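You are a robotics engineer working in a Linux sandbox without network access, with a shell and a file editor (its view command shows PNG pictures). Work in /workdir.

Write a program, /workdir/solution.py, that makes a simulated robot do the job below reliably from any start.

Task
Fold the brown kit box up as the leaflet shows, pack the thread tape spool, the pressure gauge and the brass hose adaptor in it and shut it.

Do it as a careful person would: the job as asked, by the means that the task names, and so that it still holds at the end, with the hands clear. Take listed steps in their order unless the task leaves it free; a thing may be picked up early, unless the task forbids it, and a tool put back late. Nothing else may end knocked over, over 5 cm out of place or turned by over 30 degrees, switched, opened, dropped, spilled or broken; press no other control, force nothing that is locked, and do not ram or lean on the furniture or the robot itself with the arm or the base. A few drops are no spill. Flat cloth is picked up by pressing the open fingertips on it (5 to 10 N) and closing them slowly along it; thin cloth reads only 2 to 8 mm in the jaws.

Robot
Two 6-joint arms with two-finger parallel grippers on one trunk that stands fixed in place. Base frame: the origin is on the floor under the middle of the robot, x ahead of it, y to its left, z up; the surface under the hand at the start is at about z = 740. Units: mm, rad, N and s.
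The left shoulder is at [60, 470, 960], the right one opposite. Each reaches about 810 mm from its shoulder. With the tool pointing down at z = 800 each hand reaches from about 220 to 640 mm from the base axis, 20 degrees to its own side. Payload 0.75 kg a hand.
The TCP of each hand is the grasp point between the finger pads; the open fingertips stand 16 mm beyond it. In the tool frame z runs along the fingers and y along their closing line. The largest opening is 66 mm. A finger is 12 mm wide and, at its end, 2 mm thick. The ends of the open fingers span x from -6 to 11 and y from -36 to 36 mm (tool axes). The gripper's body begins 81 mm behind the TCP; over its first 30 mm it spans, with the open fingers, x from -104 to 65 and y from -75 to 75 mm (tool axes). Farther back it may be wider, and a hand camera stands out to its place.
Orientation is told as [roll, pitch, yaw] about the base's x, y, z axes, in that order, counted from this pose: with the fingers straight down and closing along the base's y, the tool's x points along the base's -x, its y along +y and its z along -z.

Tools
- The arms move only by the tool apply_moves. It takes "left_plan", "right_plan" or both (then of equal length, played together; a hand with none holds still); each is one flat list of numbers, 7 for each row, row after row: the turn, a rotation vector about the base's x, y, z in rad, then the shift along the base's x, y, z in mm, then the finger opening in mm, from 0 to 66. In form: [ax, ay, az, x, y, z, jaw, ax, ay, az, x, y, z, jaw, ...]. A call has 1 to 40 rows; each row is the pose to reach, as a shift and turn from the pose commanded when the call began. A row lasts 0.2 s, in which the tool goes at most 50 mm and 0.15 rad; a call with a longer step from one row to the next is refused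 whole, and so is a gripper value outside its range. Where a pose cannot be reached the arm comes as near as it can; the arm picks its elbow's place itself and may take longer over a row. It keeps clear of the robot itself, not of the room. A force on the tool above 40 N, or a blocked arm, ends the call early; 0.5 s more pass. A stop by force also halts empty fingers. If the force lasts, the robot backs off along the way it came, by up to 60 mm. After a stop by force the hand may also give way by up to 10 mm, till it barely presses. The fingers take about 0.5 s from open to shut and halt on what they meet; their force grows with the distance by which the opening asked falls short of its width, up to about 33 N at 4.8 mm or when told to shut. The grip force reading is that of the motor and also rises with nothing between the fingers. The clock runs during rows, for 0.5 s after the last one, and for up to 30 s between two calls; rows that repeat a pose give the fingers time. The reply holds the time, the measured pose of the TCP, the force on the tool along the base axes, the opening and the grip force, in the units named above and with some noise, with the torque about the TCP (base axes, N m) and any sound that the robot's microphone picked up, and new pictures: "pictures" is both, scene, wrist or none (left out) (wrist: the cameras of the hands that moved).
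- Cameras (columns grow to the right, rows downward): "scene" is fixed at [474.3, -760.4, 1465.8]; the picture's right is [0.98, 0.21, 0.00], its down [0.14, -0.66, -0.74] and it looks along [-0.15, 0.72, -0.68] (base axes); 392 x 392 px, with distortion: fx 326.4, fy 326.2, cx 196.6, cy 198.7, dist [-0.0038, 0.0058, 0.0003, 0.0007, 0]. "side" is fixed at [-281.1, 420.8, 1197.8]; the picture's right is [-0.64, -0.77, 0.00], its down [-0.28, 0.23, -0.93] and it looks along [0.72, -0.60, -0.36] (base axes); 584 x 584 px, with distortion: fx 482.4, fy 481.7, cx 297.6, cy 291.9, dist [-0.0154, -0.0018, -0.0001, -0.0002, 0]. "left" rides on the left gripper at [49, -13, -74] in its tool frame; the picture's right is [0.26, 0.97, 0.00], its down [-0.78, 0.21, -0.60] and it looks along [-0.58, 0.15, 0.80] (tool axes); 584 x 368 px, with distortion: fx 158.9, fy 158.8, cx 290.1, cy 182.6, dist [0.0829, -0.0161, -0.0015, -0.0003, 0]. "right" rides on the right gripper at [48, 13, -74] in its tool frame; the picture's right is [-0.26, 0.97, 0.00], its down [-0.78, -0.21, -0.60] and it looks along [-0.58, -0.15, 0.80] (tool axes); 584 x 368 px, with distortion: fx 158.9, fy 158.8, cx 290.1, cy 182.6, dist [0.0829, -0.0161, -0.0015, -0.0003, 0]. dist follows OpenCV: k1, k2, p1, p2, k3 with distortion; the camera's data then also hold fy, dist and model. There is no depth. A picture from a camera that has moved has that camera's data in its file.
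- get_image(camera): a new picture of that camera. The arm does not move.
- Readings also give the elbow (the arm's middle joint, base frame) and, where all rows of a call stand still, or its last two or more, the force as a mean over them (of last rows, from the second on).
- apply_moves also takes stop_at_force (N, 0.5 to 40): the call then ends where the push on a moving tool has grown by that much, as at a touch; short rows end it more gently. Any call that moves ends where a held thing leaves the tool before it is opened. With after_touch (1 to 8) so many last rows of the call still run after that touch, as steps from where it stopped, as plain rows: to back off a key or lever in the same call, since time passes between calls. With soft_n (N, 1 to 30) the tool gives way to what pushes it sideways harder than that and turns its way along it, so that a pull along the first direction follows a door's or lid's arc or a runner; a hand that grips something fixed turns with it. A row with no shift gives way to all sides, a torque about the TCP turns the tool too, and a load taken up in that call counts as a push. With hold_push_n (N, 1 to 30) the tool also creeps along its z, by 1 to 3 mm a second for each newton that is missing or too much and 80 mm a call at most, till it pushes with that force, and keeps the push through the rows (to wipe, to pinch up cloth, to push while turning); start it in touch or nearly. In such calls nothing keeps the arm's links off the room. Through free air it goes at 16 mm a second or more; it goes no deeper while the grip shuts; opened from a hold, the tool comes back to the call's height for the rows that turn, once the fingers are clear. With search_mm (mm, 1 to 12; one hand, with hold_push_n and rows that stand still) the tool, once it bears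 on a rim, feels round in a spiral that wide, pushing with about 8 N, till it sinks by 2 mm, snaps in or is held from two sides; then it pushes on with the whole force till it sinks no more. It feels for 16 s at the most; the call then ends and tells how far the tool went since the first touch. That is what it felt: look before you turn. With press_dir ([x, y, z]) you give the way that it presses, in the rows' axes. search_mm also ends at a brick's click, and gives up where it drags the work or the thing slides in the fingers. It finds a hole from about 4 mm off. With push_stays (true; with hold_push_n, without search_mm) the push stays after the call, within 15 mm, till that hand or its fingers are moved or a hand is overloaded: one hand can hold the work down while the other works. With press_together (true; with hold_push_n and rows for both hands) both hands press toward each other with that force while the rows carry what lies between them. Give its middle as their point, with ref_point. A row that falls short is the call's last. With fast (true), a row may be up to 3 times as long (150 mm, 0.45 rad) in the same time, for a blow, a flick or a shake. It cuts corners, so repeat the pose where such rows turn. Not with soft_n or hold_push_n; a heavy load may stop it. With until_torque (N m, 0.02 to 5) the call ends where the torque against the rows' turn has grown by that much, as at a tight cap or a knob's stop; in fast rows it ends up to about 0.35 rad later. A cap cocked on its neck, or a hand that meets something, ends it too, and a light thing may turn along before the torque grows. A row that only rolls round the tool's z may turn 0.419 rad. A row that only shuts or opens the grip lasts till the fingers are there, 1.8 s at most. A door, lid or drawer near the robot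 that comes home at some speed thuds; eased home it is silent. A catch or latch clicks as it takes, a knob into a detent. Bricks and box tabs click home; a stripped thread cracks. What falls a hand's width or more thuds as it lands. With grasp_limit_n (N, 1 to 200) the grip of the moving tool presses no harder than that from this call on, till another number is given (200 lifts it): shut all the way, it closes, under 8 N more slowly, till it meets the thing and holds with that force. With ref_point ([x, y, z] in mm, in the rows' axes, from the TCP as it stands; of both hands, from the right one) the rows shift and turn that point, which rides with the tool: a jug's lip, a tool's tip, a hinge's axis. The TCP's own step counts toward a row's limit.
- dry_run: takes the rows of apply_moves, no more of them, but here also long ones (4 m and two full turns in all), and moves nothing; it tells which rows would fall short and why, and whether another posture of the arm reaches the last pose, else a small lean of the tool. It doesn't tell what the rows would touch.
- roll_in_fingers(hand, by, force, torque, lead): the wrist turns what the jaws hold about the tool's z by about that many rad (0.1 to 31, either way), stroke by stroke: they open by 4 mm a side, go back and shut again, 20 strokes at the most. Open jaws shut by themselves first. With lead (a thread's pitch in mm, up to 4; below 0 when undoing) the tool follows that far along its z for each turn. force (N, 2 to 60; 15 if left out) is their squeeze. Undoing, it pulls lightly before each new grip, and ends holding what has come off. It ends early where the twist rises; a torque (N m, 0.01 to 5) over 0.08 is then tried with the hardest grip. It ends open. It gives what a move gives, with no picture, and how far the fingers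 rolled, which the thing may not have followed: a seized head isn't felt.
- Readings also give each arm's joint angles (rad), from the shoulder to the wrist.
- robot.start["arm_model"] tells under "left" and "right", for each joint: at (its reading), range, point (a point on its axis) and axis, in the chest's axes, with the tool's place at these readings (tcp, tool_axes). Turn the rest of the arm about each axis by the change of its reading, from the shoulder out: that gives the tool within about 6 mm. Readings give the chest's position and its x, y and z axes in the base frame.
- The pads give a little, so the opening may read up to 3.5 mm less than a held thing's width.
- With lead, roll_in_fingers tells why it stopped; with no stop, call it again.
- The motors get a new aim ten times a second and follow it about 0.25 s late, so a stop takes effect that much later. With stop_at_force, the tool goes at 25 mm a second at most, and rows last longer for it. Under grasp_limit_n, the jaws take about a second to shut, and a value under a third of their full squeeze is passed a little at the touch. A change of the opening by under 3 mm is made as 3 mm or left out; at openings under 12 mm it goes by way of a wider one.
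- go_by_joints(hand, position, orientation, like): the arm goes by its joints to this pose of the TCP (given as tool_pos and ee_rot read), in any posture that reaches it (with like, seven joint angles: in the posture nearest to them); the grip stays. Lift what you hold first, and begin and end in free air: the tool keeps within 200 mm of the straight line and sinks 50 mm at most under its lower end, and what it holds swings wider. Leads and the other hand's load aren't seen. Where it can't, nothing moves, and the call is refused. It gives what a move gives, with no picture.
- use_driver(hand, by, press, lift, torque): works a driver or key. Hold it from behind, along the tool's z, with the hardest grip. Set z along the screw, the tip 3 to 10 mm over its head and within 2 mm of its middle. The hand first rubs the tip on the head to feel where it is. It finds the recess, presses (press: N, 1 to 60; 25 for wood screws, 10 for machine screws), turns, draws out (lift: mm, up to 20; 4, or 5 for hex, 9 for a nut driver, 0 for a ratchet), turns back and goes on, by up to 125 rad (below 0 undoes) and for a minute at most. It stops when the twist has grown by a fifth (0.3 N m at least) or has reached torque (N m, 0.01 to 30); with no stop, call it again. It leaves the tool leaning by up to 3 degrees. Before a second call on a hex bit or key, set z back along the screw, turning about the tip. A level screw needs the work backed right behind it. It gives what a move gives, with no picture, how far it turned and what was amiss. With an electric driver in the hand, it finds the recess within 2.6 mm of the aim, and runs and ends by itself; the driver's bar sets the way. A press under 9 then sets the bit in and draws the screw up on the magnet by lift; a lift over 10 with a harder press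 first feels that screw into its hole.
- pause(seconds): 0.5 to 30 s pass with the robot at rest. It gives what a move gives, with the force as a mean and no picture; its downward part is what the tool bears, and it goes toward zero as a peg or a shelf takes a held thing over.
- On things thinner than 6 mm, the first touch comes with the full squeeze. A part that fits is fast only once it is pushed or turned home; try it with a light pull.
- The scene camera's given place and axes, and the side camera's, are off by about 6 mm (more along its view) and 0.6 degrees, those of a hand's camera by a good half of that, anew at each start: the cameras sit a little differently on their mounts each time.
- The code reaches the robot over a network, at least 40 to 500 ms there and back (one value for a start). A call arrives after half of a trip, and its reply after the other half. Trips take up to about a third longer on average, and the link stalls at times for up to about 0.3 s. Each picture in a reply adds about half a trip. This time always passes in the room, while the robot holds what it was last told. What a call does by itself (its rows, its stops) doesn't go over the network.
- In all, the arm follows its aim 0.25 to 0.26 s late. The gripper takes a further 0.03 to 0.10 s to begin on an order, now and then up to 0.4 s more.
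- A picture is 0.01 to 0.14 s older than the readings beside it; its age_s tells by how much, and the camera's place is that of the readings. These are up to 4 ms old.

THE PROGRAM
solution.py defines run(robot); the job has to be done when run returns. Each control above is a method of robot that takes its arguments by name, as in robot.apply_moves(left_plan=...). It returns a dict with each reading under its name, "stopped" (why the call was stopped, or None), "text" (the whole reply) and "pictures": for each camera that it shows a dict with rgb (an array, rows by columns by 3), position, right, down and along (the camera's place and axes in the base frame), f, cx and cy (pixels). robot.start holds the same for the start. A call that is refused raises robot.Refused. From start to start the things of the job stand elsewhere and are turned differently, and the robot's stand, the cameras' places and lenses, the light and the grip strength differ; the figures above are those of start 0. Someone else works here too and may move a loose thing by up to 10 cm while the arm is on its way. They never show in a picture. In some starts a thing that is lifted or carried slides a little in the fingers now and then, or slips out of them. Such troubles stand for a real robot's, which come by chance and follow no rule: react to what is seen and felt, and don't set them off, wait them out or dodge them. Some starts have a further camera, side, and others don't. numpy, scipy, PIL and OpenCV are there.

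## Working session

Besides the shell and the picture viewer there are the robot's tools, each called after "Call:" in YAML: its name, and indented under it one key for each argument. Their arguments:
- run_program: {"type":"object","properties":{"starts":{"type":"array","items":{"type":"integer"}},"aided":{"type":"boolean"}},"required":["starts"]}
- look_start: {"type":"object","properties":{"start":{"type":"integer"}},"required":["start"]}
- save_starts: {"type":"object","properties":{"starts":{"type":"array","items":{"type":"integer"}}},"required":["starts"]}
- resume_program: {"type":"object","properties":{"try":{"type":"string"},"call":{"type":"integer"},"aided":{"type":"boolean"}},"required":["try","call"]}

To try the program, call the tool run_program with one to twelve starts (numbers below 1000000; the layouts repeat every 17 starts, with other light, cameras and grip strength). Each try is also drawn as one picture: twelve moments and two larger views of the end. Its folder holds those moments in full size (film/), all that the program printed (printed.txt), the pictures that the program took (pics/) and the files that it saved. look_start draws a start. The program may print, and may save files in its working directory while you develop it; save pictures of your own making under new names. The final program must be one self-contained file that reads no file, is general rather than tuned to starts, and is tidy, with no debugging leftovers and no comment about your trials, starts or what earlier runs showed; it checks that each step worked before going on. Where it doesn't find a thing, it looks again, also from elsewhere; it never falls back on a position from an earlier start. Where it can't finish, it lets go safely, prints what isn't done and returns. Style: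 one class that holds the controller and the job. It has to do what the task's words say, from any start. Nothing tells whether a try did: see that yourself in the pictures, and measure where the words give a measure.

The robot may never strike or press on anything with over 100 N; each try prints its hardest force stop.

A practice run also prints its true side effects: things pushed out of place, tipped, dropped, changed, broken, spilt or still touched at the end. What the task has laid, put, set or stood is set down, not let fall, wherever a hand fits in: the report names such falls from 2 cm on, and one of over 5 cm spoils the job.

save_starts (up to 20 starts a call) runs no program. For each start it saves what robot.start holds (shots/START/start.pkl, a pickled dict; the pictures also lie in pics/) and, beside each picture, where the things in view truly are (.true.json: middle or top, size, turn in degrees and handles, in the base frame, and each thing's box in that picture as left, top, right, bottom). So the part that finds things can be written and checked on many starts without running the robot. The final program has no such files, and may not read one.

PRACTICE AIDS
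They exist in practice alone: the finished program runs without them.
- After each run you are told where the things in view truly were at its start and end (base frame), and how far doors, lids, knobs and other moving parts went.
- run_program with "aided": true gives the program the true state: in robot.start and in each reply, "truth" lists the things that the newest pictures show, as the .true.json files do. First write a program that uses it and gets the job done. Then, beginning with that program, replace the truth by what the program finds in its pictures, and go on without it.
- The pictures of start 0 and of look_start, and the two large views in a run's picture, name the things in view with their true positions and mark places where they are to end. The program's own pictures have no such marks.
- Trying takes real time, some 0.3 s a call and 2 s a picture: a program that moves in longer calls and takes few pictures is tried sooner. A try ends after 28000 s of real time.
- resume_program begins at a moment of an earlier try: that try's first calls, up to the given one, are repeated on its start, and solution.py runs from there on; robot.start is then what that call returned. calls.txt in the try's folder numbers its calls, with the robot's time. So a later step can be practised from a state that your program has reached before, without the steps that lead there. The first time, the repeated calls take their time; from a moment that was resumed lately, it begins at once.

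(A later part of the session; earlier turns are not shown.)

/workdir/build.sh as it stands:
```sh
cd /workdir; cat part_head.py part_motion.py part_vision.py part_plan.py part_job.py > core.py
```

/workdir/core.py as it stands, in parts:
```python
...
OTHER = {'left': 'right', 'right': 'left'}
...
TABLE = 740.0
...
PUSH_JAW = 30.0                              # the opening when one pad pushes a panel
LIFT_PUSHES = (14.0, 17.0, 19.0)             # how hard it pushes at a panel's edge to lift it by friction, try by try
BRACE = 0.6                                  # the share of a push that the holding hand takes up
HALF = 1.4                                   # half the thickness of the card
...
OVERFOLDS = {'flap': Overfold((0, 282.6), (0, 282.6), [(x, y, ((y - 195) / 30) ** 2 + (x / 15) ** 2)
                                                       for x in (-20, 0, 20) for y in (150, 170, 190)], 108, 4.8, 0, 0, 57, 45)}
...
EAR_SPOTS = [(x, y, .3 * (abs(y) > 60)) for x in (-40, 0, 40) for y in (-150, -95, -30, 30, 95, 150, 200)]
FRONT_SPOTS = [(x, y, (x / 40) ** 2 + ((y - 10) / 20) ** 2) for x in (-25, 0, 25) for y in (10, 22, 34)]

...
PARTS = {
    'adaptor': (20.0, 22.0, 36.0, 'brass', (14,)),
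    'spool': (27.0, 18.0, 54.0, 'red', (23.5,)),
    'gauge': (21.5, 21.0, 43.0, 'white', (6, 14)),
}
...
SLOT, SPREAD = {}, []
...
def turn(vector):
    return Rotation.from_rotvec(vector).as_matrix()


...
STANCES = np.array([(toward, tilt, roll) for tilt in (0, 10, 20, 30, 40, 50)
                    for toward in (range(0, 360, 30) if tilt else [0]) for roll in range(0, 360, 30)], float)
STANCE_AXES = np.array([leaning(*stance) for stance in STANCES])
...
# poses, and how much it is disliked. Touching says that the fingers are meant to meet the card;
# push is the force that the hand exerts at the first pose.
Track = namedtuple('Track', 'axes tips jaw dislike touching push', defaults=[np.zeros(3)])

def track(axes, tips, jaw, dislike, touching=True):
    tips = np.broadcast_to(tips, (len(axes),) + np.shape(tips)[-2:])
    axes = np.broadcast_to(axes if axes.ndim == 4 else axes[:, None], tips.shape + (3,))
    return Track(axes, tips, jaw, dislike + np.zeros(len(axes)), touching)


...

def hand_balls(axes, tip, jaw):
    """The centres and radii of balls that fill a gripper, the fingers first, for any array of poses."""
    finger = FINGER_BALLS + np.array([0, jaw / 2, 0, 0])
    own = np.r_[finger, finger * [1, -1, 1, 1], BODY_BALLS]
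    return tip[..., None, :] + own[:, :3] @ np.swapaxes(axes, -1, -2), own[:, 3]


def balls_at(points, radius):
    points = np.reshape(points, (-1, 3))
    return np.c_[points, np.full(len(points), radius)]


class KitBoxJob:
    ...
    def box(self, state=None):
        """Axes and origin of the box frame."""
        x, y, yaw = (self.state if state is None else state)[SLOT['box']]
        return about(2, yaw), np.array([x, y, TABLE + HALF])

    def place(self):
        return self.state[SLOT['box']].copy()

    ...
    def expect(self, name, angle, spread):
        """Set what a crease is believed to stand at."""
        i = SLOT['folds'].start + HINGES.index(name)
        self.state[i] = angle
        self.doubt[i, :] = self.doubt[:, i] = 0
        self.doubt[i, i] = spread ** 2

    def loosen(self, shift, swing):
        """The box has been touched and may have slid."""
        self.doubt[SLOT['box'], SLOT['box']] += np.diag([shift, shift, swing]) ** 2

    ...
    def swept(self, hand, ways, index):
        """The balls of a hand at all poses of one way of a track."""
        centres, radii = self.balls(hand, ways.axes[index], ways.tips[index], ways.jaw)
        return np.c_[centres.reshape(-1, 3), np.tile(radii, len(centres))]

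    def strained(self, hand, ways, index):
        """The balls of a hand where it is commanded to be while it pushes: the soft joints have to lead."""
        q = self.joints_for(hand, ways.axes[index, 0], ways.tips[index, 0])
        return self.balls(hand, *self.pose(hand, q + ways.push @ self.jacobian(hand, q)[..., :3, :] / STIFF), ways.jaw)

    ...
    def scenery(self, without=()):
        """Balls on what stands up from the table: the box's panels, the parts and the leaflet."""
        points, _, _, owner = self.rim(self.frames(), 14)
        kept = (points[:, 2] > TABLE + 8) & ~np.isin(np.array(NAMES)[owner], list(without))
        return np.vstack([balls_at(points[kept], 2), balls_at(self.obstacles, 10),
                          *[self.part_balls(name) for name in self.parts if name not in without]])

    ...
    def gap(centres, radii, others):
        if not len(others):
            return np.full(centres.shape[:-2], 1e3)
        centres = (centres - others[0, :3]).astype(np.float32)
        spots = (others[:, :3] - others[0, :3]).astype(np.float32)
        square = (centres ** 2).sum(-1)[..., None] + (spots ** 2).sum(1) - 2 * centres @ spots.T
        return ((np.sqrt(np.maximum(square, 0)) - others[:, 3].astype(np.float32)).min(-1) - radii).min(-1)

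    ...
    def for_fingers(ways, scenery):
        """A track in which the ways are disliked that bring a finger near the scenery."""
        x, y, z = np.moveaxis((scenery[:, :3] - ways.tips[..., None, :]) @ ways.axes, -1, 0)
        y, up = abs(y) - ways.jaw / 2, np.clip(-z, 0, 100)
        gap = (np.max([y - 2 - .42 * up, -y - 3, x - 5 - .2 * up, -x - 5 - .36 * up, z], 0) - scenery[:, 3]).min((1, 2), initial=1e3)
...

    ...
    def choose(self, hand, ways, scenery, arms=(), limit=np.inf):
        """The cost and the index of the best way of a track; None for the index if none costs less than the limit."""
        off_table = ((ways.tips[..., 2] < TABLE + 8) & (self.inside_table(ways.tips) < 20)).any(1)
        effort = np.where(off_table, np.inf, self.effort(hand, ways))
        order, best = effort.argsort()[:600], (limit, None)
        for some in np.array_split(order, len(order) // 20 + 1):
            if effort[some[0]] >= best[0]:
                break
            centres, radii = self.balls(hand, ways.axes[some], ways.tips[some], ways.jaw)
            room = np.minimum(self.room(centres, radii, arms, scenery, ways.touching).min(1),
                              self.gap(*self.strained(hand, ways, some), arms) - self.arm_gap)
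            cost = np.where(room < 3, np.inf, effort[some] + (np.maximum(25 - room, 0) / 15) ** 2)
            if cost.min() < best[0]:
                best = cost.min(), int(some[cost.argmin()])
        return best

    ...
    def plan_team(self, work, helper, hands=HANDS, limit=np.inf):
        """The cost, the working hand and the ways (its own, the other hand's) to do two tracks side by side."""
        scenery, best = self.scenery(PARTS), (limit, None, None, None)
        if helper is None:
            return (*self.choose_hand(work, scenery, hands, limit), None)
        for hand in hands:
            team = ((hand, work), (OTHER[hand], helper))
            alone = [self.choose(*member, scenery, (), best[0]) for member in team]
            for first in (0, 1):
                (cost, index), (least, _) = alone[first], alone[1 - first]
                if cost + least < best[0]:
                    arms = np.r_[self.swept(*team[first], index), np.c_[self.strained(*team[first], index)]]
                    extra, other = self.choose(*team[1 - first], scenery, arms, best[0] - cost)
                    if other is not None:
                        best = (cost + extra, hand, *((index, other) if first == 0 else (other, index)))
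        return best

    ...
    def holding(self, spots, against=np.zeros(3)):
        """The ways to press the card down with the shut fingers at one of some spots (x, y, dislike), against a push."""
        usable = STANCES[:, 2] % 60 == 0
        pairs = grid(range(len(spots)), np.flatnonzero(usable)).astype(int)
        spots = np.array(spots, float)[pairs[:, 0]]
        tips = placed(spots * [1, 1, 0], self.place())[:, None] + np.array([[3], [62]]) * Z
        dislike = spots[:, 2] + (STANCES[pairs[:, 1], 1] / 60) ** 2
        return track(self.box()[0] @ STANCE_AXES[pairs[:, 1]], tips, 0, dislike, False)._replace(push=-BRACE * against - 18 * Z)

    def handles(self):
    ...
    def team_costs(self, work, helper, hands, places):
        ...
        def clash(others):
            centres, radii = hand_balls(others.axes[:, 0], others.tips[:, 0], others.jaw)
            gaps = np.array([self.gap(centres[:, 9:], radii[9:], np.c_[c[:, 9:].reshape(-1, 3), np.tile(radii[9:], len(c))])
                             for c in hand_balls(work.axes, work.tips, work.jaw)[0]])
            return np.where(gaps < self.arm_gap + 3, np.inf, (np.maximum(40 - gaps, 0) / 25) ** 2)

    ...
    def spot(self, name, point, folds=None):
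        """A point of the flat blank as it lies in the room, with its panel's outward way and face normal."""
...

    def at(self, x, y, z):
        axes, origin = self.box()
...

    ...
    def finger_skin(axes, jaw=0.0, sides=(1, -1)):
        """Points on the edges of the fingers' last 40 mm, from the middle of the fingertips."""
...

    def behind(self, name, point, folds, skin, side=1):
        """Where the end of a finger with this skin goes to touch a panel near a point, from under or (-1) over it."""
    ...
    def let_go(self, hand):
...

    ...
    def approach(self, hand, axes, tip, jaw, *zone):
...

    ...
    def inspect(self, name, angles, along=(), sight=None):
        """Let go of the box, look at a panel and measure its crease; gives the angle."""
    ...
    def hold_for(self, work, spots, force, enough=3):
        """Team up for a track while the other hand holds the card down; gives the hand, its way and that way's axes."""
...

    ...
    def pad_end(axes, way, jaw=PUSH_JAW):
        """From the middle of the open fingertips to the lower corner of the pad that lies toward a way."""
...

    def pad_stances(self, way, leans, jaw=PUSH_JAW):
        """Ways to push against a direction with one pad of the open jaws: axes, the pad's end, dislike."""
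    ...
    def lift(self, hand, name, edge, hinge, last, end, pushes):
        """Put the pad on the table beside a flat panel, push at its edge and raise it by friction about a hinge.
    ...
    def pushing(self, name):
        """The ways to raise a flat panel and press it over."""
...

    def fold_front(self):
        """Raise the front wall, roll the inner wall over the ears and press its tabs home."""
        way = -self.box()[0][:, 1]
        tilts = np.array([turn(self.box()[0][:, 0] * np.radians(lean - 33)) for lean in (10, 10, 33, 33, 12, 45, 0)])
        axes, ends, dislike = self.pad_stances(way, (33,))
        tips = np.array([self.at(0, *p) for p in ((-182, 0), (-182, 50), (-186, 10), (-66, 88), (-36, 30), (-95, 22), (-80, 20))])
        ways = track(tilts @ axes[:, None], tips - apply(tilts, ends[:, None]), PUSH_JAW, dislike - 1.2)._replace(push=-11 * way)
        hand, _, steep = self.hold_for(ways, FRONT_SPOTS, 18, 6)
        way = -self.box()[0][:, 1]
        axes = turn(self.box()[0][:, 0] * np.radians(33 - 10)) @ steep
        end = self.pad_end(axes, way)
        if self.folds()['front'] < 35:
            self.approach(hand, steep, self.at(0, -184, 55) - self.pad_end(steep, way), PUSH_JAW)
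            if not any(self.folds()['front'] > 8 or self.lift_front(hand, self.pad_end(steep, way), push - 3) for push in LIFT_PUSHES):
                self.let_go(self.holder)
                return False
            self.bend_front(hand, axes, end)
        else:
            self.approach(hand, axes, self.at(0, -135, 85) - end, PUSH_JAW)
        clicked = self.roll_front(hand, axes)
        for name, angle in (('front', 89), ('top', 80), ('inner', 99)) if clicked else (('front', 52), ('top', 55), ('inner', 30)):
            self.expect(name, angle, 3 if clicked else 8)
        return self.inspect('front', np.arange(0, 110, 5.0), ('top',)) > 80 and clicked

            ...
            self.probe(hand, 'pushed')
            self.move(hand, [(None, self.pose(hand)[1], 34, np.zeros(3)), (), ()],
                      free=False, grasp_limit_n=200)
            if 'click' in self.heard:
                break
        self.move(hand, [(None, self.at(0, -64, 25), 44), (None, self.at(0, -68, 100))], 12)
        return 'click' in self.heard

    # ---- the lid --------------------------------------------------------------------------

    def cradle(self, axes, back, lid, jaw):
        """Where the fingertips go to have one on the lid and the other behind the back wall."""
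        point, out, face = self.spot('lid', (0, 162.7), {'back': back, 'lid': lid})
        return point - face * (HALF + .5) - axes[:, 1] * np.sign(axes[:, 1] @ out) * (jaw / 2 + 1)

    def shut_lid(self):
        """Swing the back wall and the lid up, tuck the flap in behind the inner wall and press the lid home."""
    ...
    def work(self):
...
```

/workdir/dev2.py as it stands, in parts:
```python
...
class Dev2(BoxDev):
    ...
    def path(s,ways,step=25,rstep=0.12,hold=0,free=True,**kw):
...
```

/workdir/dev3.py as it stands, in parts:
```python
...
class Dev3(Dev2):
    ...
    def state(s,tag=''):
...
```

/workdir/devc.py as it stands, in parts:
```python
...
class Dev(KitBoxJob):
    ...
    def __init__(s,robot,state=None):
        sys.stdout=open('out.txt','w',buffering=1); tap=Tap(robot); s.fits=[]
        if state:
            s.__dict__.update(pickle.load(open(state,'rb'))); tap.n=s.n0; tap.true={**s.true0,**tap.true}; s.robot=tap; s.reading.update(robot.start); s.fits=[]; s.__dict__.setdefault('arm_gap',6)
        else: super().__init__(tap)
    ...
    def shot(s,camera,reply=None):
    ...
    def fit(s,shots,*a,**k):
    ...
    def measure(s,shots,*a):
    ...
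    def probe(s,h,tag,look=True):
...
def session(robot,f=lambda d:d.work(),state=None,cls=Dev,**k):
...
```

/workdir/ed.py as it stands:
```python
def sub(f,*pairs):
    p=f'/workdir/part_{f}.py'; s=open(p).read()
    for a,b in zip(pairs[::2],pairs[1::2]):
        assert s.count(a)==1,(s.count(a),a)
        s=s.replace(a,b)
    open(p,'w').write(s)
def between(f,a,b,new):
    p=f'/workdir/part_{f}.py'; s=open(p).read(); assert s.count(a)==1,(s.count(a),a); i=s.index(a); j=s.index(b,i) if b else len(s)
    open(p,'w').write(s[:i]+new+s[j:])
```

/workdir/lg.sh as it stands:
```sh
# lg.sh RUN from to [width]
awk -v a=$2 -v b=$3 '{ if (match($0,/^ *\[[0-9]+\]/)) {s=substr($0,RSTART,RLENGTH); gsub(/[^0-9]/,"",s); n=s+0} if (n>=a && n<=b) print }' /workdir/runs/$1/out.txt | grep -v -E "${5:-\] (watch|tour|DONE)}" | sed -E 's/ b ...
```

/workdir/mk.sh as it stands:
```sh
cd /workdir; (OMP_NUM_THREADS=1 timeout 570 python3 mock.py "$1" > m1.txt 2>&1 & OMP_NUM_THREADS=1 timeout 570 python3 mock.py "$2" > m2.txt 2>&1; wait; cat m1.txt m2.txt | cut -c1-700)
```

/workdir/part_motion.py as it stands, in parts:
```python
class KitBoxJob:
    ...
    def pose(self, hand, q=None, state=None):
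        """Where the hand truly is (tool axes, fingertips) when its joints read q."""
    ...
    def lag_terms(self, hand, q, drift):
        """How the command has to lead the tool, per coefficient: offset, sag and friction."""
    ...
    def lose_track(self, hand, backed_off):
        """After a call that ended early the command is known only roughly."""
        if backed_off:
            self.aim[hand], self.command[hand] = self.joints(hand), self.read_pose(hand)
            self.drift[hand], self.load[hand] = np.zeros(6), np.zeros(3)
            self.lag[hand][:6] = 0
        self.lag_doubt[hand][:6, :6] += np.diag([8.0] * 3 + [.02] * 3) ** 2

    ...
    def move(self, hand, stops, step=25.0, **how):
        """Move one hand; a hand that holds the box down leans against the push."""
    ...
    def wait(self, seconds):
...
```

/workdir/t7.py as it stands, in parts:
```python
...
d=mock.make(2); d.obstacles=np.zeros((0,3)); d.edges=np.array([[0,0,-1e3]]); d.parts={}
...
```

```bash
cd /workdir; cat > t8.py <<'E'
exec(open('t7.py').read().split('def show')[0])
def front(d,spec):
    way=-d.box()[0][:,1]
    tilts=np.array([turn(d.box()[0][:,0]*np.radians(l-33)) for l,_,_ in spec])
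    axes,ends,dislike=d.pad_stances(way,(33,))
    tips=np.array([d.at(0,y,z) for _,y,z in spec])
    return track(tilts@axes[:,None],tips,PUSH_JAW,dislike-1.2)._replace(push=-11*way)
usable=STANCES[STANCES[:,2]%60==0]
def test(place,spec,spots,fing):
    d.state[SLOT['box']]=place[0],place[1],np.radians(place[2])
    w=front(d,spec); h=d.holding(spots,w.push)
    if fing: h=d.for_fingers(h,d.scenery())._replace(touching=True)
    c,hand,i,j=d.plan_team(w,h)
    if hand is None: return 'inf'
    return f'{c:.1f}{hand[0]} a{(i//2)*9-36} {spots[j//len(usable)][:2]} {usable[j%len(usable)].astype(int)}'
wide=[(x,y,(x/60)**2+((y-10)/30)**2) for x in(-45,-22,0,22,45) for y in(10,24,38)]
new=[(10,-167,3),(10,-167,53),(38,-186,10),(38,-66,88),(30,-52,47),(18,-58,30)]
for p in((420,60,25),(430,30,40),(400,60,10),(420,0,0),(423,-33,-35),(390,0,25),(390,-60,25),(450,50,45),(450,50,20)):
    print(p,test(p,new,wide,0),'|',test(p,new,wide,1),'|',test(p,new+[(0,-64,12)],wide,0),'|',test(p,new[:4],wide,0))
E
OMP_NUM_THREADS=1 python3 t8.py
```

```text
(420, 60, 25) 2.4r a9 (0, 10) [240  30  60] | 1.7r a9 (-22, 24) [240  30 300] | inf | 0.9r a0 (0, 10) [240  20  60]
(430, 30, 40) 2.5r a27 (0, 24) [210  20  60] | 1.9r a27 (22, 10) [210  20   0] | inf | 1.6r a27 (22, 10) [270  10 300]
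(400, 60, 10) 2.8r a0 (-22, 10) [270  20 240] | 2.7r a0 (0, 24) [270  20  60] | inf | 0.8r a0 (0, 10) [240  20  60]
(420, 0, 0) 2.6r a0 (0, 10) [270  30   0] | 2.1r a0 (0, 10) [270  30  60] | inf | 0.8r a0 (0, 10) [240  20  60]
(423, -33, -35) 2.9r a-27 (-22, 10) [300  20 120] | 3.0r a-27 (22, 24) [300  30 240] | 2.9r a-27 (-22, 10) [300  20 120] | 1.9r a-27 (0, 10) [300  20 120]
(390, 0, 25) 2.7r a0 (-22, 10) [270  20 240] | 2.8r a0 (-22, 24) [240  30 300] | inf | 0.9r a0 (0, 10) [240  20  60]
(390, -60, 25) 2.7r a0 (-22, 10) [270  20 240] | 2.2r a0 (22, 24) [300  30 240] | inf | 0.9r a0 (0, 10) [240  20  60]
(450, 50, 45) 4.7r a36 (22, 10) [210  10   0] | 4.5r a36 (22, 10) [210  20   0] | inf | 3.7r a36 (22, 10) [270  10 300]
(450, 50, 20) 2.4r a9 (0, 10) [240  30  60] | 1.7r a9 (-22, 24) [240  30 300] | inf | 0.9r a9 (0, 10) [240  20  60]
```

```bash
cd /workdir; cat > e3.py <<'E'
from ed import *
sub('head',"# push is the force that the hand exerts at the first pose.","# push is the force that the hand exerts at the first pose; at so many last poses it works alone.",
"dislike touching push', defaults=[np.zeros(3)])","dislike touching push alone', defaults=[np.zeros(3), 0])",
"FRONT_SPOTS = [(x, y, (x / 40) ** 2 + ((y - 10) / 20) ** 2) for x in (-25, 0, 25) for y in (10, 22, 34)]",
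"FRONT_SPOTS = [(x, y, (x / 40) ** 2 + ((y - 5) / 22) ** 2) for x in (-25, 0, 25) for y in (5, 16, 27)]",
"def hand_balls(",'''def in_company(ways):
    """A track without the poses at which the other hand has left."""
    count = ways.tips.shape[-2] - ways.alone
    return ways._replace(axes=ways.axes[..., :count, :, :], tips=ways.tips[..., :count, :], alone=0)


def hand_balls(''')
sub('plan',"""            room = np.minimum(self.room(centres, radii, arms, scenery, ways.touching).min(1),
                              self.gap(*self.strained(hand, ways, some), arms) - self.arm_gap)
""","""            near = np.concatenate([centres[:, :centres.shape[1] - ways.alone], self.strained(hand, ways, some)[0][:, None]], 1)
            room = np.minimum(self.room(centres, radii, (), scenery, ways.touching).min(1),
                              self.gap(near, radii, arms).min(1) - self.arm_gap)
""",
"""                    arms = np.r_[self.swept(*team[first], index), np.c_[self.strained(*team[first], index)]]
""","""                    leader, ways = team[first]
                    arms = np.r_[self.swept(leader, in_company(ways), index), np.c_[self.strained(leader, ways, index)]]
""",
"for c in hand_balls(work.axes, work.tips, work.jaw)[0]])","for c in hand_balls(*in_company(work)[:3])[0]])",
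"""        return track(self.box()[0] @ STANCE_AXES[pairs[:, 1]], tips, 0, dislike, False)._replace(push=-BRACE * against - 18 * Z)
""","""        ways = track(self.box()[0] @ STANCE_AXES[pairs[:, 1]], tips, 0, dislike)._replace(push=-BRACE * against - 18 * Z)
        return self.for_fingers(ways, self.scenery([*PARTS, 'leaflet']) + [0, 0, 0, 3])
""",
"""        return np.vstack([balls_at(points[kept], 2), balls_at(self.obstacles, 10),
""","""        return np.vstack([balls_at(points[kept], 2), balls_at(self.obstacles[:0 if 'leaflet' in without else None], 10),
""")
between('job','    def fold_front(','    # ---- the lid','''    def tilt(self, angle):
        """The turn by which a tool comes to point further toward the lid."""
        return turn(self.box()[0][:, 0] * np.radians(angle))

    def fold_front(self):
        """Raise the front wall, roll the inner wall over the ears and press its tabs home."""
        course = ((10, -167, 3), (10, -167, 53), (38, -186, 10), (38, -66, 88), (30, -52, 47), (18, -58, 30), (0, -55, 12))
        way = -self.box()[0][:, 1]
        axes, _, dislike = self.pad_stances(way, (0,))
        ways = track(np.array([self.tilt(lean) for lean, _, _ in course]) @ axes[:, None],
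                     [self.at(0, y, z) for _, y, z in course], 36, dislike)._replace(push=-11 * way, alone=1)
        hand, _, steep = self.hold_for(ways, FRONT_SPOTS, 21, 3.5)
        axes = self.tilt(-10) @ steep
        if self.folds()['front'] < 35:
            end = self.pad_end(steep, -self.box()[0][:, 1])
            self.approach(hand, steep, self.at(0, -184, 55) - end, PUSH_JAW)
            if not any(self.folds()['front'] > 8 or self.lift_front(hand, end, push - 3) for push in LIFT_PUSHES):
                self.let_go(self.holder)
                return False
            self.raise_front(hand, axes)
        else:
            self.approach(hand, self.tilt(38) @ axes, self.at(0, -150, 100), 56)
        self.roll_inner(hand, axes)
        clicked = self.pinch_front(hand, axes)
        for name, angle in (('front', 89), ('top', 80), ('inner', 99)) if clicked else (('front', 52), ('top', 45), ('inner', 48)):
            self.expect(name, angle, 3 if clicked else 8)
        angle = self.inspect('front', np.arange(0, 110, 5.0), ('top',))
        if angle < 35:
            self.expect('top', 0, 3)
            self.expect('inner', 0, 3)
        return angle > 80 and clicked

    def lift_front(self, hand, end, push):
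        """Raise the front wall, with the inner wall on it, until it stays clear of the table."""
        held = self.lift(hand, 'inner', (0, -171.9), 'front', 43, end, (push, 7, 2))
        self.expect('front', 13 if held else 3, 4)
        shots = [self.shot(hand, self.reading)]
        self.fit(shots)
        self.measure(shots, 'front', np.arange(0, 31, 3.0), ('top', 'inner'))
        self.probe(hand, 'rest', False)
        return self.folds()['front'] > 8

    def raise_front(self, hand, axes):
        """With the back of the far finger under the inner wall's edge, swing the front wall up against the ears."""
        tool, slope, across = self.tilt(38) @ axes, self.tilt(38 - 23) @ -Z, self.tilt(38) @ self.box()[0][:, 1]
        stops = [(tool, self.at(0, -195, 40), 0), (None, self.at(0, -188, 12))]
        for i, angle in enumerate(np.linspace(self.folds()['front'], 88, 12)):
            point, out, face = self.spot('inner', (0, -171.9), {'front': angle, 'top': 7 * bool(i), 'inner': 5 * bool(i)})
            jaw = np.interp(angle, (50, 88), (0, 56))
            tip = point - face * HALF + (slope if slope @ face < 0 else -out) * np.clip(point[2] - TABLE - 7, 0, 19)
            stops.append((None, tip - across * (2 + jaw / 2), jaw, (face * 2.6 - out * np.interp(angle, (35, 75), (4, 0))) * bool(i)))
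        self.move(hand, stops[:2], 14)
        self.move(hand, stops[2:], 7, free=False, rest=0)
        self.expect('front', 88, 3)
        self.probe(hand, 'front up')

    def roll_inner(self, hand, axes):
        """Bend the inner wall over the ears with the far finger while the near one comes to back the front wall."""
        back, folds, stops = self.box()[0][:, 1], self.folds(), []
        first = folds['top'] + folds['inner'] + 12
        course = [(front, first) for front in np.linspace(folds['front'], 90, int((90 - folds['front']) / 12) + 2)]
        for front, total in course + [(90.5, total) for total in np.linspace(first, 145, int((145 - first) / 12) + 2)[1:]]:
            top, lean = min(total * .7, 40 + total * .3), np.interp(total, (45, 90, 145), (38, 30, 16))
            chain, tool, across = {'front': front, 'top': top, 'inner': total - top}, self.tilt(lean) @ axes, self.tilt(lean) @ back
            tip = self.behind('inner', (0, -152.4), chain, self.finger_skin(tool, 0, [np.sign(tool[:, 1] @ back)]))
            (wall, _, inward), (_, out, face) = self.spot('front', (0, -100), chain), self.spot('inner', (0, 0), chain)
            jaw = min(56, ((tip - wall) @ inward + HALF) / (across @ inward) + np.interp(total, (50, 105), (28, 0)))
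            push = np.array([np.interp(total, (10, 50, 90, 145), row) for row in ((5, 7.5, 8, 8.5), (-1, 0, 2.5, 3.5), (0, 0, 0, 7))])
            stops.append((tool, tip - across * jaw / 2, jaw, push @ [face, out, back] * np.interp(front, (50, 88), (.3, 1))))
        if folds['front'] < 80:
            self.move(hand, [(stops[0][0], stops[0][1] - 15 * back + 10 * Z, 56)], 12)
        for name, angle in (('front', 50), ('top', 48), ('inner', 25)):
            self.expect(name, angle, 6)
        for i in range(0, len(stops), 3):  # dev
            self.move(hand, stops[i:i + 3], 4, free=False, rest=0)  # dev
            self.probe(hand, 'roll')  # dev
        self.move(hand, stops[-1:], 4, free=False, rest=2)
        self.probe(hand, 'rolled')

    def pinch_front(self, hand, axes):
        """Squeeze the inner wall against the front wall and stroke it down; gives whether its tabs clicked."""
        back, holder = self.box()[0][:, 1], self.holder
        self.move(hand, [(None, None, None, back * 2 - 8 * Z)], free=False, rest=0)
        self.let_go(holder)
        self.move(holder, [(None, self.pose(holder)[1] + 60 * back + 25 * Z)])
        self.probe(hand, 'alone')
        self.heard = ''
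        self.move(hand, [(self.tilt(6) @ axes, self.at(0, -59, 21), 16, back - 8 * Z), (axes, self.at(0, -63, 17), 0, -8 * Z)], 3, free=False)
        for again in (True, False):
            self.wait(2.5)
            self.probe(hand, 'pinched')
            for limit in (16, 11, 7):
                if 'click' not in self.heard:
                    self.move(hand, [(None, self.pose(hand)[1] - 3 * Z, None, -20 * Z)], free=False, rest=5, grasp_limit_n=limit)
                    self.probe(hand, 'pushed')
            self.move(hand, [(None, self.pose(hand)[1], 30, np.zeros(3)), (), ()], free=False, grasp_limit_n=200)
            if 'click' in self.heard or not again:
                break
            self.move(hand, [(None, self.at(0, -49, 20), 42)], 5, free=False, rest=2)
            self.probe(hand, 'low')
            self.move(hand, [(None, self.at(0, y, z), jaw, -5 * Z) for y, z, jaw in ((-52, 14, 30), (-58, 10, 18), (-63, 9, 0))], 2, free=False)
        self.move(hand, [(None, self.at(0, -64, 25), 44), (None, self.at(0, -68, 100))], 12)
        self.loosen(5, .04)
        return 'click' in self.heard

''')
E
python3 e3.py && sh build.sh && sed -i "s/s.__dict__.setdefault('arm_gap',6)/[s.__dict__.setdefault(k,v) for k,v in dict(arm_gap=6,stuck=set(),packers=[]).items()]/" devc.py && cat > solution.py <<'E'
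import sys; sys.path.insert(0,'/workdir')
from devc import *
def run(robot): session(robot, state='/workdir/runs/054_start0/state128.pkl', until=lambda d:len(d.done)>=8, probing=True)
E
sh mk.sh "[3,6]" "[11,13]"
```

```text
3 67s sim 805s  [ga r 582,-280] [ad r 520,-200] [sp l 361,-81] >l(415,117,63) side-:1.1 >l(445,119,93) side+:1.1 fe+:0.9 >l(414,119,48) be+:0.8 be-:1.6 >l(414,57,48) fe-:1.0 >l(445,57,33) front wall:3.0 >l(476,26,48) wing+:1.1 >l(476,-5,48) wing-:4.3 flap:5.3 [sp l 361,401] >r(445,-98,48) adaptor:0.2 [sp l 301,0] spool:0.4 gauge:2.1 >r(476,-98,3) lid:0.6
6 64s sim 800s  >l(348,131,38) side+:1.8 >l(374,131,38) side-:2.2 be+:0.8 fe-:2.7 >l(436,193,83) >l(436,162,98) fe+:0.8 [ga l 402,-101] [ad r 602,-299] >l(436,131,38) be-:0.9 [ga r 520,-240] >l(405,69,38) front wall:2.4 >r(436,38,38) wing+:1.4 >l(498,162,98) wing-:2.2 >l(498,162,128) flap:5.4 >l(467,131,53) >l(343,7,-37) adaptor:0.2 [sp r 481,-140] spool:0.2 gauge:0.0 >l(405,-24,-7) lid:0.4
11 66s sim 738s  side+:2.5 side-:4.0 >l(425,85,95) fe+:1.1 >l(394,147,50) be+:0.8 [ad r 580,-280] >l(394,85,50) fe-:0.7 >l(425,85,50) be-:0.9 >l(394,23,-10) front wall:1.8 >r(487,-8,50) wing-:3.0 wing+:2.3 flap:5.5 >r(363,-39,-25) adaptor:0.1 [sp l 541,-1] [sp r 521,-199] spool:0.2 [ga r 523,-200] gauge:0.0 lid:2.1
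While trying to pack the spool: the spool is out of reach.
13 59s sim 662s  >l(392,183,40) side-:3.7 [ad l 360,640] [ga l 420,-103] >l(454,93,85) side+:1.0 fe+:0.9 >l(454,93,40) be+:0.6 be-:0.8 [ga r 600,-320] >l(392,62,40) fe-:0.5 [sp r 681,-380] front wall:2.5 wing+:3.0 >r(454,-31,40) wing-:7.2 flap:4.9 >r(392,62,25) adaptor:0.2 [sp r 441,-79] [sp r 259,1] FAILED 
```

Call:
resume_program:
  try: "054_start0"
  call: 128
  aided: true

```text
start 0: the program ran to its end; ended at 663 s after 139 calls; force stops 0; side effects: none; picture: runs/056_start0/film.png
truly, at the start (base frame, mm): brown kit box middle [438.0, 68.0, 741.0], turned 159.0 degrees; thread tape spool middle [402.0, -331.0, 749.0], turned -169.0 degrees; brown kit box inside top [437.0, 67.0, 743.0], turned 159.0 degrees; pressure gauge middle [629.0, -266.0, 750.0], turned -35.0 degrees; brass hose adaptor middle [312.0, -283.0, 751.0], turned 146.0 degrees; brown kit box right back ear middle [305.0, 20.0, 741.0], turned to 0.0 degrees (shut 90.0, open 0.0); brown kit box right side middle [337.0, 106.0, 741.0], turned to -0.0 degrees (shut 90.0, open 0.0); brown kit box right lid wing middle [284.0, -69.0, 741.0], turned to 0.0 degrees (shut 90.0, open 0.0); brown kit box back wall middle [405.0, -18.0, 741.0], turned to -0.0 degrees (shut 90.0, open 0.0); brown kit box lid middle [375.0, -100.0, 741.0], turned to -0.0 degrees (shut 90.0, open 0.0); brown kit box right front ear middle [370.0, 192.0, 741.0], turned to -0.0 degrees (shut 90.0, open 0.0); brown kit box front wall middle [470.0, 155.0, 741.0], turned to -0.0 degrees (shut 90.0, open 0.0); brown kit box lid flap middle [346.0, -177.0, 741.0], turned to 0.0 degrees (shut 90.0, open 0.0); brown kit box left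 back ear middle [506.0, -55.0, 741.0], turned to 0.0 degrees (shut 90.0, open 0.0); brown kit box wall top middle [480.0, 182.0, 741.0], turned to -0.0 degrees (shut 90.0, open 0.0); brown kit box left lid wing middle [464.0, -136.0, 741.0], turned to 0.0 degrees (shut 90.0, open 0.0)
truly, at the end (base frame, mm): brown kit box middle [410.0, 96.0, 742.0], turned 175.0 degrees; thread tape spool middle [402.0, -331.0, 749.0], turned -169.0 degrees; brown kit box inside top [410.0, 95.0, 743.0], turned 175.0 degrees; pressure gauge middle [629.0, -266.0, 750.0], turned -35.0 degrees; brass hose adaptor middle [312.0, -283.0, 751.0], turned 146.0 degrees; brown kit box left back ear middle [457.0, 27.0, 766.0], turned to 86.0 degrees (shut 90.0, open 0.0); brown kit box right back ear middle [352.0, 36.0, 766.0], turned to 85.4 degrees (shut 90.0, open 0.0); brown kit box back wall middle [402.0, 4.0, 742.0], turned to -0.0 degrees (shut 90.0, open 0.0); brown kit box left side middle [491.0, 89.0, 767.0], turned to 91.5 degrees (shut 90.0, open 0.0); brown kit box right side middle [330.0, 104.0, 767.0], turned to 91.4 degrees (shut 90.0, open 0.0); brown kit box wall top middle [416.0, 160.0, 793.0], turned to 78.6 degrees (shut 90.0, open 0.0); brown kit box lid middle [394.0, -82.0, 741.0], turned to 0.0 degrees (shut 90.0, open 0.0); brown kit box inner wall middle [416.0, 156.0, 769.0], turned to 100.5 degrees (shut 90.0, open 0.0); brown kit box front wall middle [416.0, 163.0, 767.0], turned to 89.6 degrees (shut 90.0, open 0.0); brown kit box right front ear middle [365.0, 164.0, 766.0], turned to 89.6 degrees (shut 90.0, open 0.0); brown kit box left lid wing middle [490.0, -94.0, 742.0], turned to 0.1 degrees (shut 90.0, open 0.0)
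truly, parts that move: brown kit box right back ear turns from 90 (shut) to 0 (open) degrees: 0 at the start, -54.1 to 147 on the way, 85.4 at the end; brown kit box right side turns from 90 (shut) to 0 (open) degrees: -0 at the start, -0 to 153.4 on the way, 91.4 at the end; brown kit box right lid wing turns from 90 (shut) to 0 (open) degrees: 0 at the start, 0 to 0.4 on the way, 0.3 at the end; brown kit box back wall turns from 90 (shut) to 0 (open) degrees: -0 at the start, -5.7 to 1.4 on the way, -0 at the end; brown kit box lid turns from 90 (shut) to 0 (open) degrees: -0 at the start, -0.2 to 6.3 on the way, 0 at the end; brown kit box right front ear turns from 90 (shut) to 0 (open) degrees: -0 at the start, -54.2 to 148.8 on the way, 89.6 at the end; brown kit box front wall turns from 90 (shut) to 0 (open) degrees: -0 at the start, -0 to 91.3 on the way, 89.6 at the end; brown kit box lid flap turns from 90 (shut) to 0 (open) degrees: 0 at the start, 0 to 0.2 on the way, 0.2 at the end
```

```bash
cd /workdir; sh lg.sh 056_start0 128 300 220 '\] (watch|tour|DONE|part|measure)' | sed -E 's/ \([-0-9. ]*\) \{/ {/' | head -70
```

```text
[128] team inf None [None None]
[128] place (423 239.9 2.8) [3.4 [(392 84.9 3.1)]] 26
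[128] shift left (423 239.9 2.8) (392 84.9 3.1)
[132] team 1.8 left [12 1598]
[136] search 1.9 1.9 (0 1.6 -0)
[141] search 1.9 1.9 (0 1.6 0)
[144] at edge l tip (8 -155.8 -0) miss (3.3 1.5 -2.4) F (5.5 -13.5 2.3) jaw 31.3 {side-:[90.9 92]}
[146] lifted l tip (8.3 -123.9 73.6) miss (3.6 6.5 -0.5) F (0.4 -3.8 -2.8) jaw 30.3 {front:[32.6 -0] top:[13.8 0] inner:[12.7 0]}
[147] rest l tip (8 -168.5 46.7) miss (1.3 2.3 -0.5) F (-1 1.5 1.7) jaw 29.8 {front:[10.4 7.6] top:[-0.5 0] inner:[-0.2 0]}
[150] at edge l tip (6.1 -155.9 0) miss (1.5 1.4 -2.3) F (5.9 -15.9 6.5) jaw 31.6 {front:[3.2 7.6]}
[152] lifted l tip (5.4 -124 74.9) miss (0.8 6.3 0.8) F (-1 -4 -3.5) jaw 30.3 {front:[38.3 7.6] top:[8.8 0] inner:[7.8 0]}
[153] rest l tip (6.1 -170.5 46.9) miss (-0.4 0.2 -0.3) F (-1.1 1.4 2.6) jaw 29.8 {front:[13.5 10.9] top:[-0.2 0] inner:[0.1 0]}
[156] front up l tip (0.8 -86.2 67.4) miss (0.8 1.6 -0.1) F (5.5 -4.7 3.6) jaw 55.8 {front:[89.1 88] top:[6.5 0] inner:[5.6 0] front ear-:[89.6 87.8]}
[158] roll l tip (2 -69.4 70.7) miss (2 3.3 -0.8) F (6.7 -6.1 5.2) jaw 42.5 {top:[14.7 48] inner:[12 25] front ear+:[90.1 93.1]}
[160] roll l tip (2.2 -57.4 55.5) miss (2.2 4.9 -1.7) F (3.4 -3.2 5.5) jaw 56.6 {top:[45.7 48]}
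[162] roll l tip (2.9 -51.3 40.8) miss (2.9 1.9 -3.3) F (5.4 -4.4 4.8) jaw 49.1 {top:[78.5 48]}
[164] roll l tip (2.8 -52.2 31.5) miss (2.8 -0.9 -0.8) F (7.5 -5.1 8.2) jaw 34.9 {top:[97.8 48] inner:[19.8 25] side+:[90.1 90.7]}
   [165] stopped stopped in row 4 (left hand): the held thing left the tool; the commanded pose is now the measured one [0.7, 0.1, 1.9] [5.4, 7.5, 2.9]
[167] roll l tip (2.9 -51.6 26.8) miss (2.9 3.2 0.9) F (-3.1 1.5 -0.5) jaw 25.7 {inner:[43.2 25]}
[169] rolled l tip (2.8 -51.5 26.8) miss (2.8 3.4 0.9) F (-3.5 1.8 -2.2) jaw 25.7 {}
[174] alone l tip (1.9 -50.6 27.2) miss (1.9 4.3 1.3) F (-0.6 0.1 -1.3) jaw 25.7 {}
[177] pinched l tip (0.5 -56.3 26.9) miss (0.5 6.7 9.9) F (6.6 -2.7 7.2) jaw 16.5 {inner:[62.4 25]}
[179] pushed l tip (0.7 -56.3 27) miss (0.2 0.1 3.1) F (5.1 -4 8.6) jaw 16.8 {}
[181] pushed l tip (0.6 -56.3 27) miss (-0.1 -0.1 3) F (0.2 0.2 8.1) jaw 17.2 {}
[183] pushed l tip (0.6 -56.3 27) miss (-0 0 3) F (-4.2 2.4 9.8) jaw 17.3 {}
[186] low l tip (-6.2 -46.2 33.1) miss (-6.2 2.8 13.1) F (6.9 -5.3 3.8) jaw 41.8 {front:[83.3 50] top:[73.1 48] inner:[54.2 25]}
[189] pinched l tip (-2.6 -57.6 19.9) miss (-2.6 5.4 10.9) F (-6.2 6.1 -0.6) jaw 16.2 {front:[88.7 50] top:[83.2 48] inner:[82.8 25]}
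[191] pushed l tip (-2.1 -59.2 18.9) miss (0.5 -1.6 2.1) F (4.7 -3.8 9) jaw 16.5 {}
[193] pushed l tip (-2.2 -59.2 18.9) miss (-0.1 0 2.9) F (-6.8 5.2 6.4) jaw 16.7 {}
[195] pushed l tip (-2.2 -59.2 18.8) miss (0 -0 2.9) F (-6.8 6.1 7.6) jaw 16.8 {}
[198] inspected front l tip (-3.4 -65.7 213.8) miss (1 -3 2) F (-10.1 6.1 1.1) jaw 0 {front:[51.3 52.5] top:[57.3 50.3] inner:[50.3 50] front ear+:[87.7 93.1]}
[198] AGAIN lock the front wall
[198] team 1.2 left [12 1304]
[201] search 1.9 1.9 (0 1.6 0)
[207] roll l tip (0.9 -62.8 43.1) miss (0.9 2.3 1.8) F (6 -6.7 10.4) jaw 34.5 {front:[71.9 50] top:[63.4 48] front ear+:[117.8 93]}
[209] roll l tip (0.5 -51.9 42.4) miss (0.5 1 13.7) F (10.3 -10.9 27.1) jaw 34.9 {front:[85.2 50] top:[53.6 48] inner:[53.2 25] front ear+:[127.8 93]}
[211] roll l tip (0.6 -49.8 43.2) miss (0.6 5.1 17.4) F (9.6 -9.3 27.7) jaw 32.8 {front:[89 50] top:[30.7 48] inner:[76.3 25]}
[213] rolled l tip (0.4 -49.3 43.2) miss (0.4 5.6 17.4) F (8.8 -9.2 28.3) jaw 33 {}
[218] alone l tip (0.3 -48.5 43) miss (0.3 6.5 17.2) F (9 -8.4 28.4) jaw 32.6 {front ear+:[125.3 93]}
[221] pinched l tip (-1.4 -48.7 45.3) miss (-1.4 14.3 28.3) F (12.3 -7.7 36.7) jaw 27 {front:[91.2 50] top:[-0.2 48] inner:[110.9 25] front ear+:[116.6 93] front ear-:[111.2 87.9]}
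[223] pushed l tip (-1 -49.4 45.9) miss (0.4 -0.7 3.6) F (5.7 -3.6 12.9) jaw 27.4 {top:[4.8 48] inner:[108.2 25] front ear+:[113.7 93] front ear-:[89.9 87.9]}
[225] pushed l tip (-1.1 -50 45.7) miss (-0.1 -0.6 2.8) F (-5.8 3 15.9) jaw 27.9 {top:[11.2 48] inner:[103.5 25]}
[227] pushed l tip (-1.1 -50.9 45.6) miss (-0.1 -1 2.9) F (-5.2 2.5 15.8) jaw 28.6 {front:[88 50] top:[17.9 48] inner:[98.5 25] front ear+:[110 93]}
[230] low l tip (0.3 -46.7 23) miss (0.3 2.3 3) F (-0.2 -0.6 4.7) jaw 42.3 {top:[53.5 48] inner:[91.9 25] front ear+:[89.5 93]}
[233] pinched l tip (0.1 -62.3 8.7) miss (0.1 0.7 -0.3) F (-6.6 5.8 0.5) jaw 8.3 {front:[90.1 50] top:[67.4 48] inner:[112.6 25]}
[235] pushed l tip (-0.4 -62.8 7.7) miss (-0.5 -0.4 2) F (-1.8 0.7 22.9) jaw 8.5 {top:[69.7 48] inner:[110.4 25]}
[237] pushed l tip (-0.4 -62.8 7.3) miss (0 -0.1 2.6) F (5 -2.2 24.6) jaw 8.5 {top:[73 48] inner:[107.2 25]}
[239] pushed l tip (-0.7 -62.7 6.7) miss (-0.3 0.2 2.4) F (5.4 -2.8 24.4) jaw 8.5 {top:[76.1 48] inner:[104.2 25]}
[244] search 1.4 1.5 (0 -1.6 -0)
[244] inspected front l tip (-12.4 -66.2 212.2) miss (-2.9 -1.1 -0.7) F (-9.5 5.8 1.9) jaw 0 {top:[75.8 53.1] inner:[103.2 50.9]}
[244] AGAIN lock the front wall
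[244] team 1.2 left [12 1304]
[250] roll l tip (8.6 -50.5 26) miss (8.6 0.3 -8) F (7.3 -4.6 1.8) jaw 38.1 {}
[252] roll l tip (6.5 -54.8 18.4) miss (6.5 0.1 -7.4) F (6.7 -4.1 2) jaw 26.9 {}
[254] rolled l tip (6.4 -54.9 18.2) miss (6.4 -0 -7.7) F (6.3 -4.2 1.4) jaw 26.9 {}
[259] alone l tip (6.5 -54.5 18) miss (6.5 0.4 -7.9) F (2.4 -2.4 2.8) jaw 26.9 {}
[262] pinched l tip (5.7 -62.3 12.5) miss (5.7 0.7 -4.5) F (7.3 -3.5 5.3) jaw 8.3 {top:[79.7 48] inner:[100.8 25]}
   [263] ! heard: click, click
[264] pushed l tip (5.4 -62.3 12) miss (-0.3 0 2.5) F (-9.4 5.5 21.8) jaw 8.7 {}
[267] inspected front l tip (-12.1 -52.4 219) miss (1.3 -0.4 2.7) F (-4.8 3.1 -1.4) jaw 0 {}
== state 267 lock the front wall t 662.4 cpu 15
```

```bash
cd /workdir; cat > e4.py <<'E'
from ed import *
sub('motion',"            self.lag[hand][:6] = 0\n","            self.lag[hand][:6] -= self.lag_terms(hand, self.aim[hand], self.drift[hand])[0] @ self.lag[hand]\n",
"After a call that ended early the command is known only roughly.","After a call that ended early the command is known only roughly; a stop makes the hand rest where it is.")
sub('job',"(30, -52, 47), (18, -58, 30), (0, -55, 12))","(30, -52, 47), (20, -52, 26), (0, -52, 9))",
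"'front', 43, end","'front', 46, end",
"""        self.probe(hand, 'rest', False)
        return self.folds()['front'] > 8
""","""        self.probe(hand, 'rest', False)
        return self.folds()['front'] > 8 - 3 * held
""",
"""            self.approach(hand, self.tilt(38) @ axes, self.at(0, -150, 100), 56)
        self.roll_inner(hand, axes)
""","""            self.close_front(hand, axes)
        self.roll_inner(hand, axes)
""")
between('job','    def roll_inner(','    # ---- the lid','''    def close_front(self, hand, axes):
        """Push a front wall whose inner wall is already bent up against the ears with the near finger."""
        tool = self.tilt(38) @ axes
        end, stops = self.pad_end(tool, -self.box()[0][:, 1], 66), []
        self.approach(hand, tool, self.at(0, -140, 85) - end, 66)
        for angle in np.linspace(min(self.folds()['front'], 80) - 12, 91, 7):
            point, _, face = self.spot('front', (0, -102), {'front': angle})
            stops.append((None, point - face * HALF - end, None, face * np.interp(angle, (45, 90), (0, 6.5)) * bool(stops)))
        self.move(hand, stops, 7, free=False, rest=0)
        self.expect('front', 90, 3)
        self.probe(hand, 'front up')

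    def roll_inner(self, hand, axes):
        """Bend the inner wall over the ears with the far finger while the near one comes to back the front wall."""
        back, first, stops = self.box()[0][:, 1], min(self.folds()['top'] + self.folds()['inner'] + 12, 115), []
        for total in np.linspace(first, 130, int((130 - first) / 12) + 2):
            top, lean = min(total * .75, 92), np.interp(total, (45, 90, 130), (38, 30, 20))
            chain, tool, across = {'front': 90.5, 'top': top, 'inner': total - top}, self.tilt(lean) @ axes, self.tilt(lean) @ back
            tip = self.behind('inner', (0, np.interp(total, (95, 130), (-152.4, -158))), chain,
                              self.finger_skin(tool, 0, [np.sign(tool[:, 1] @ back)]))
            backed = max(first > 50, np.interp(total, (50, 105), (0, 1)))
            jaw = min(56, (tip - self.at(0, -68, 0)) @ back / (across @ back) + 28 * (1 - backed))
            push = [np.interp(total, (10, 50, 90, 130), row) for row in ((5, 7.5, 8, 8), (-1, 0, 1.5, 2.5), (0, 0, 2 * backed, 6))]
            _, out, face = self.spot('inner', (0, 0), chain)
            stops.append((tool, tip - across * jaw / 2, jaw, push @ np.array([face, out, back])))
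        for name, angle in (('front', 50), ('top', 48), ('inner', 20)):
            self.expect(name, angle, 6)
        self.move(hand, stops + [(None, None, None, back * 2 - 8 * Z)], 4, free=False)
        self.probe(hand, 'rolled')

    def pinch_front(self, hand, axes):
        """Squeeze the inner wall against the front wall by its edge and stroke it down; gives whether its tabs clicked."""
        back, holder = self.box()[0][:, 1], self.holder
        self.let_go(holder)
        self.move(holder, [(None, self.pose(holder)[1] + 60 * back + 25 * Z)])
        self.heard = ''
        for _ in range(3):
            self.move(hand, [(self.tilt(lean) @ axes, self.at(0, y, z), jaw, push * (back * .5 - Z)) for lean, y, z, jaw, push in (
                (12, -48, 15, 41, 5), (4, -49, 10, 38, 2), (0, -56, 8, 22, 0), (0, -63, 8, 0, 0))], 3, free=False)
            self.wait(2)
            self.probe(hand, 'pinched')
            for limit in (16, 11, 7):
                if 'click' not in self.heard and self.reading[hand + '_opening'] < 11.5:
                    self.move(hand, [(None, self.pose(hand)[1] - 3 * Z, None, -24 * Z)], free=False, rest=5, grasp_limit_n=limit)
                    self.probe(hand, 'pushed')
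            self.move(hand, [(None, self.pose(hand)[1], 24, np.zeros(3)), (), ()], free=False, grasp_limit_n=200)
            if 'click' in self.heard:
                break
        self.move(hand, [(None, self.at(0, -64, 25), 44), (None, self.at(0, -68, 100))], 12)
        self.loosen(5, .04)
        return 'click' in self.heard

''')
E
python3 e4.py && sh build.sh && cat > t8.py <<'E'
exec(open('t7.py').read().split('def front')[0])
for n,a in(('front',90),('top',80),('inner',100)): d.expect(n,a,1)
usable=STANCES[STANCES[:,2]%60==0]
def test(place,name):
    d.state[SLOT['box']]=place[0],place[1],np.radians(place[2])
    w=d.pushing(name); spots=OVERFOLDS[name].spots; h=d.holding(spots,w.push); h2=h
    c,hand,i,j=d.plan_team(w,h)
    if hand is None: return 'inf'
    a=d.choose(hand,w,d.scenery())[0]; b=d.choose(OTHER[hand],h,d.scenery())[0]
    return f'{c:.1f}{hand[0]} ({a:.1f} {b:.1f} d{w.dislike[i]:.1f} {h.dislike[j]:.1f}) a{(i%18//2)*9-36} {spots[j//len(usable)][:2]} {usable[j%len(usable)].astype(int)}'
for p in((420,60,25),(476,-5,48),(420,-60,0),(392,-64,8),(420,-150,0),(450,-100,25)):
    print(p,*[test(p,n) for n in('wing+','wing-','flap')],sep=' | ')
E
OMP_NUM_THREADS=1 python3 t8.py
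```

```text
(420, 60, 25) | 4.5l (0.2 4.3 d0.1 2.3) a0 (-40, 140) [ 30  40 300] | inf | inf
(476, -5, 48) | 1.4l (0.2 0.5 d0.1 0.7) a0 (-25, 160) [ 0 30 60] | 3.2r (2.0 0.2 d1.5 0.5) a-36 (10, 180) [210  40   0] | 4.6l (1.1 0.5 d0.9 2.7) a27 (-20, 170) [ 30  30 300]
(420, -60, 0) | 1.9l (0.9 1.0 d0.4 0.7) a-18 (-40, 180) [ 60  30 120] | 6.6r (3.8 0.2 d0.9 0.4) a-27 (25, 180) [210  30  60] | 4.1l (0.2 2.1 d0.1 1.4) a0 (0, 170) [ 30  50 120]
(392, -64, 8) | 2.4l (0.2 0.5 d0.1 0.9) a0 (-40, 160) [ 30  30 300] | inf | 4.2l (0.3 0.5 d0.1 1.6) a9 (0, 170) [ 90  40 120]
(420, -150, 0) | inf | 5.0l (1.2 0.3 d0.1 1.6) a0 (40, 140) [90 20  0] | 4.6l (0.2 0.3 d0.1 1.4) a0 (0, 170) [ 30  50 120]
(450, -100, 25) | 1.5l (0.2 0.3 d0.1 0.9) a0 (-40, 160) [ 0 30 60] | inf | 4.4l (0.4 0.3 d0.1 1.6) a9 (0, 170) [ 90  40 120]
```

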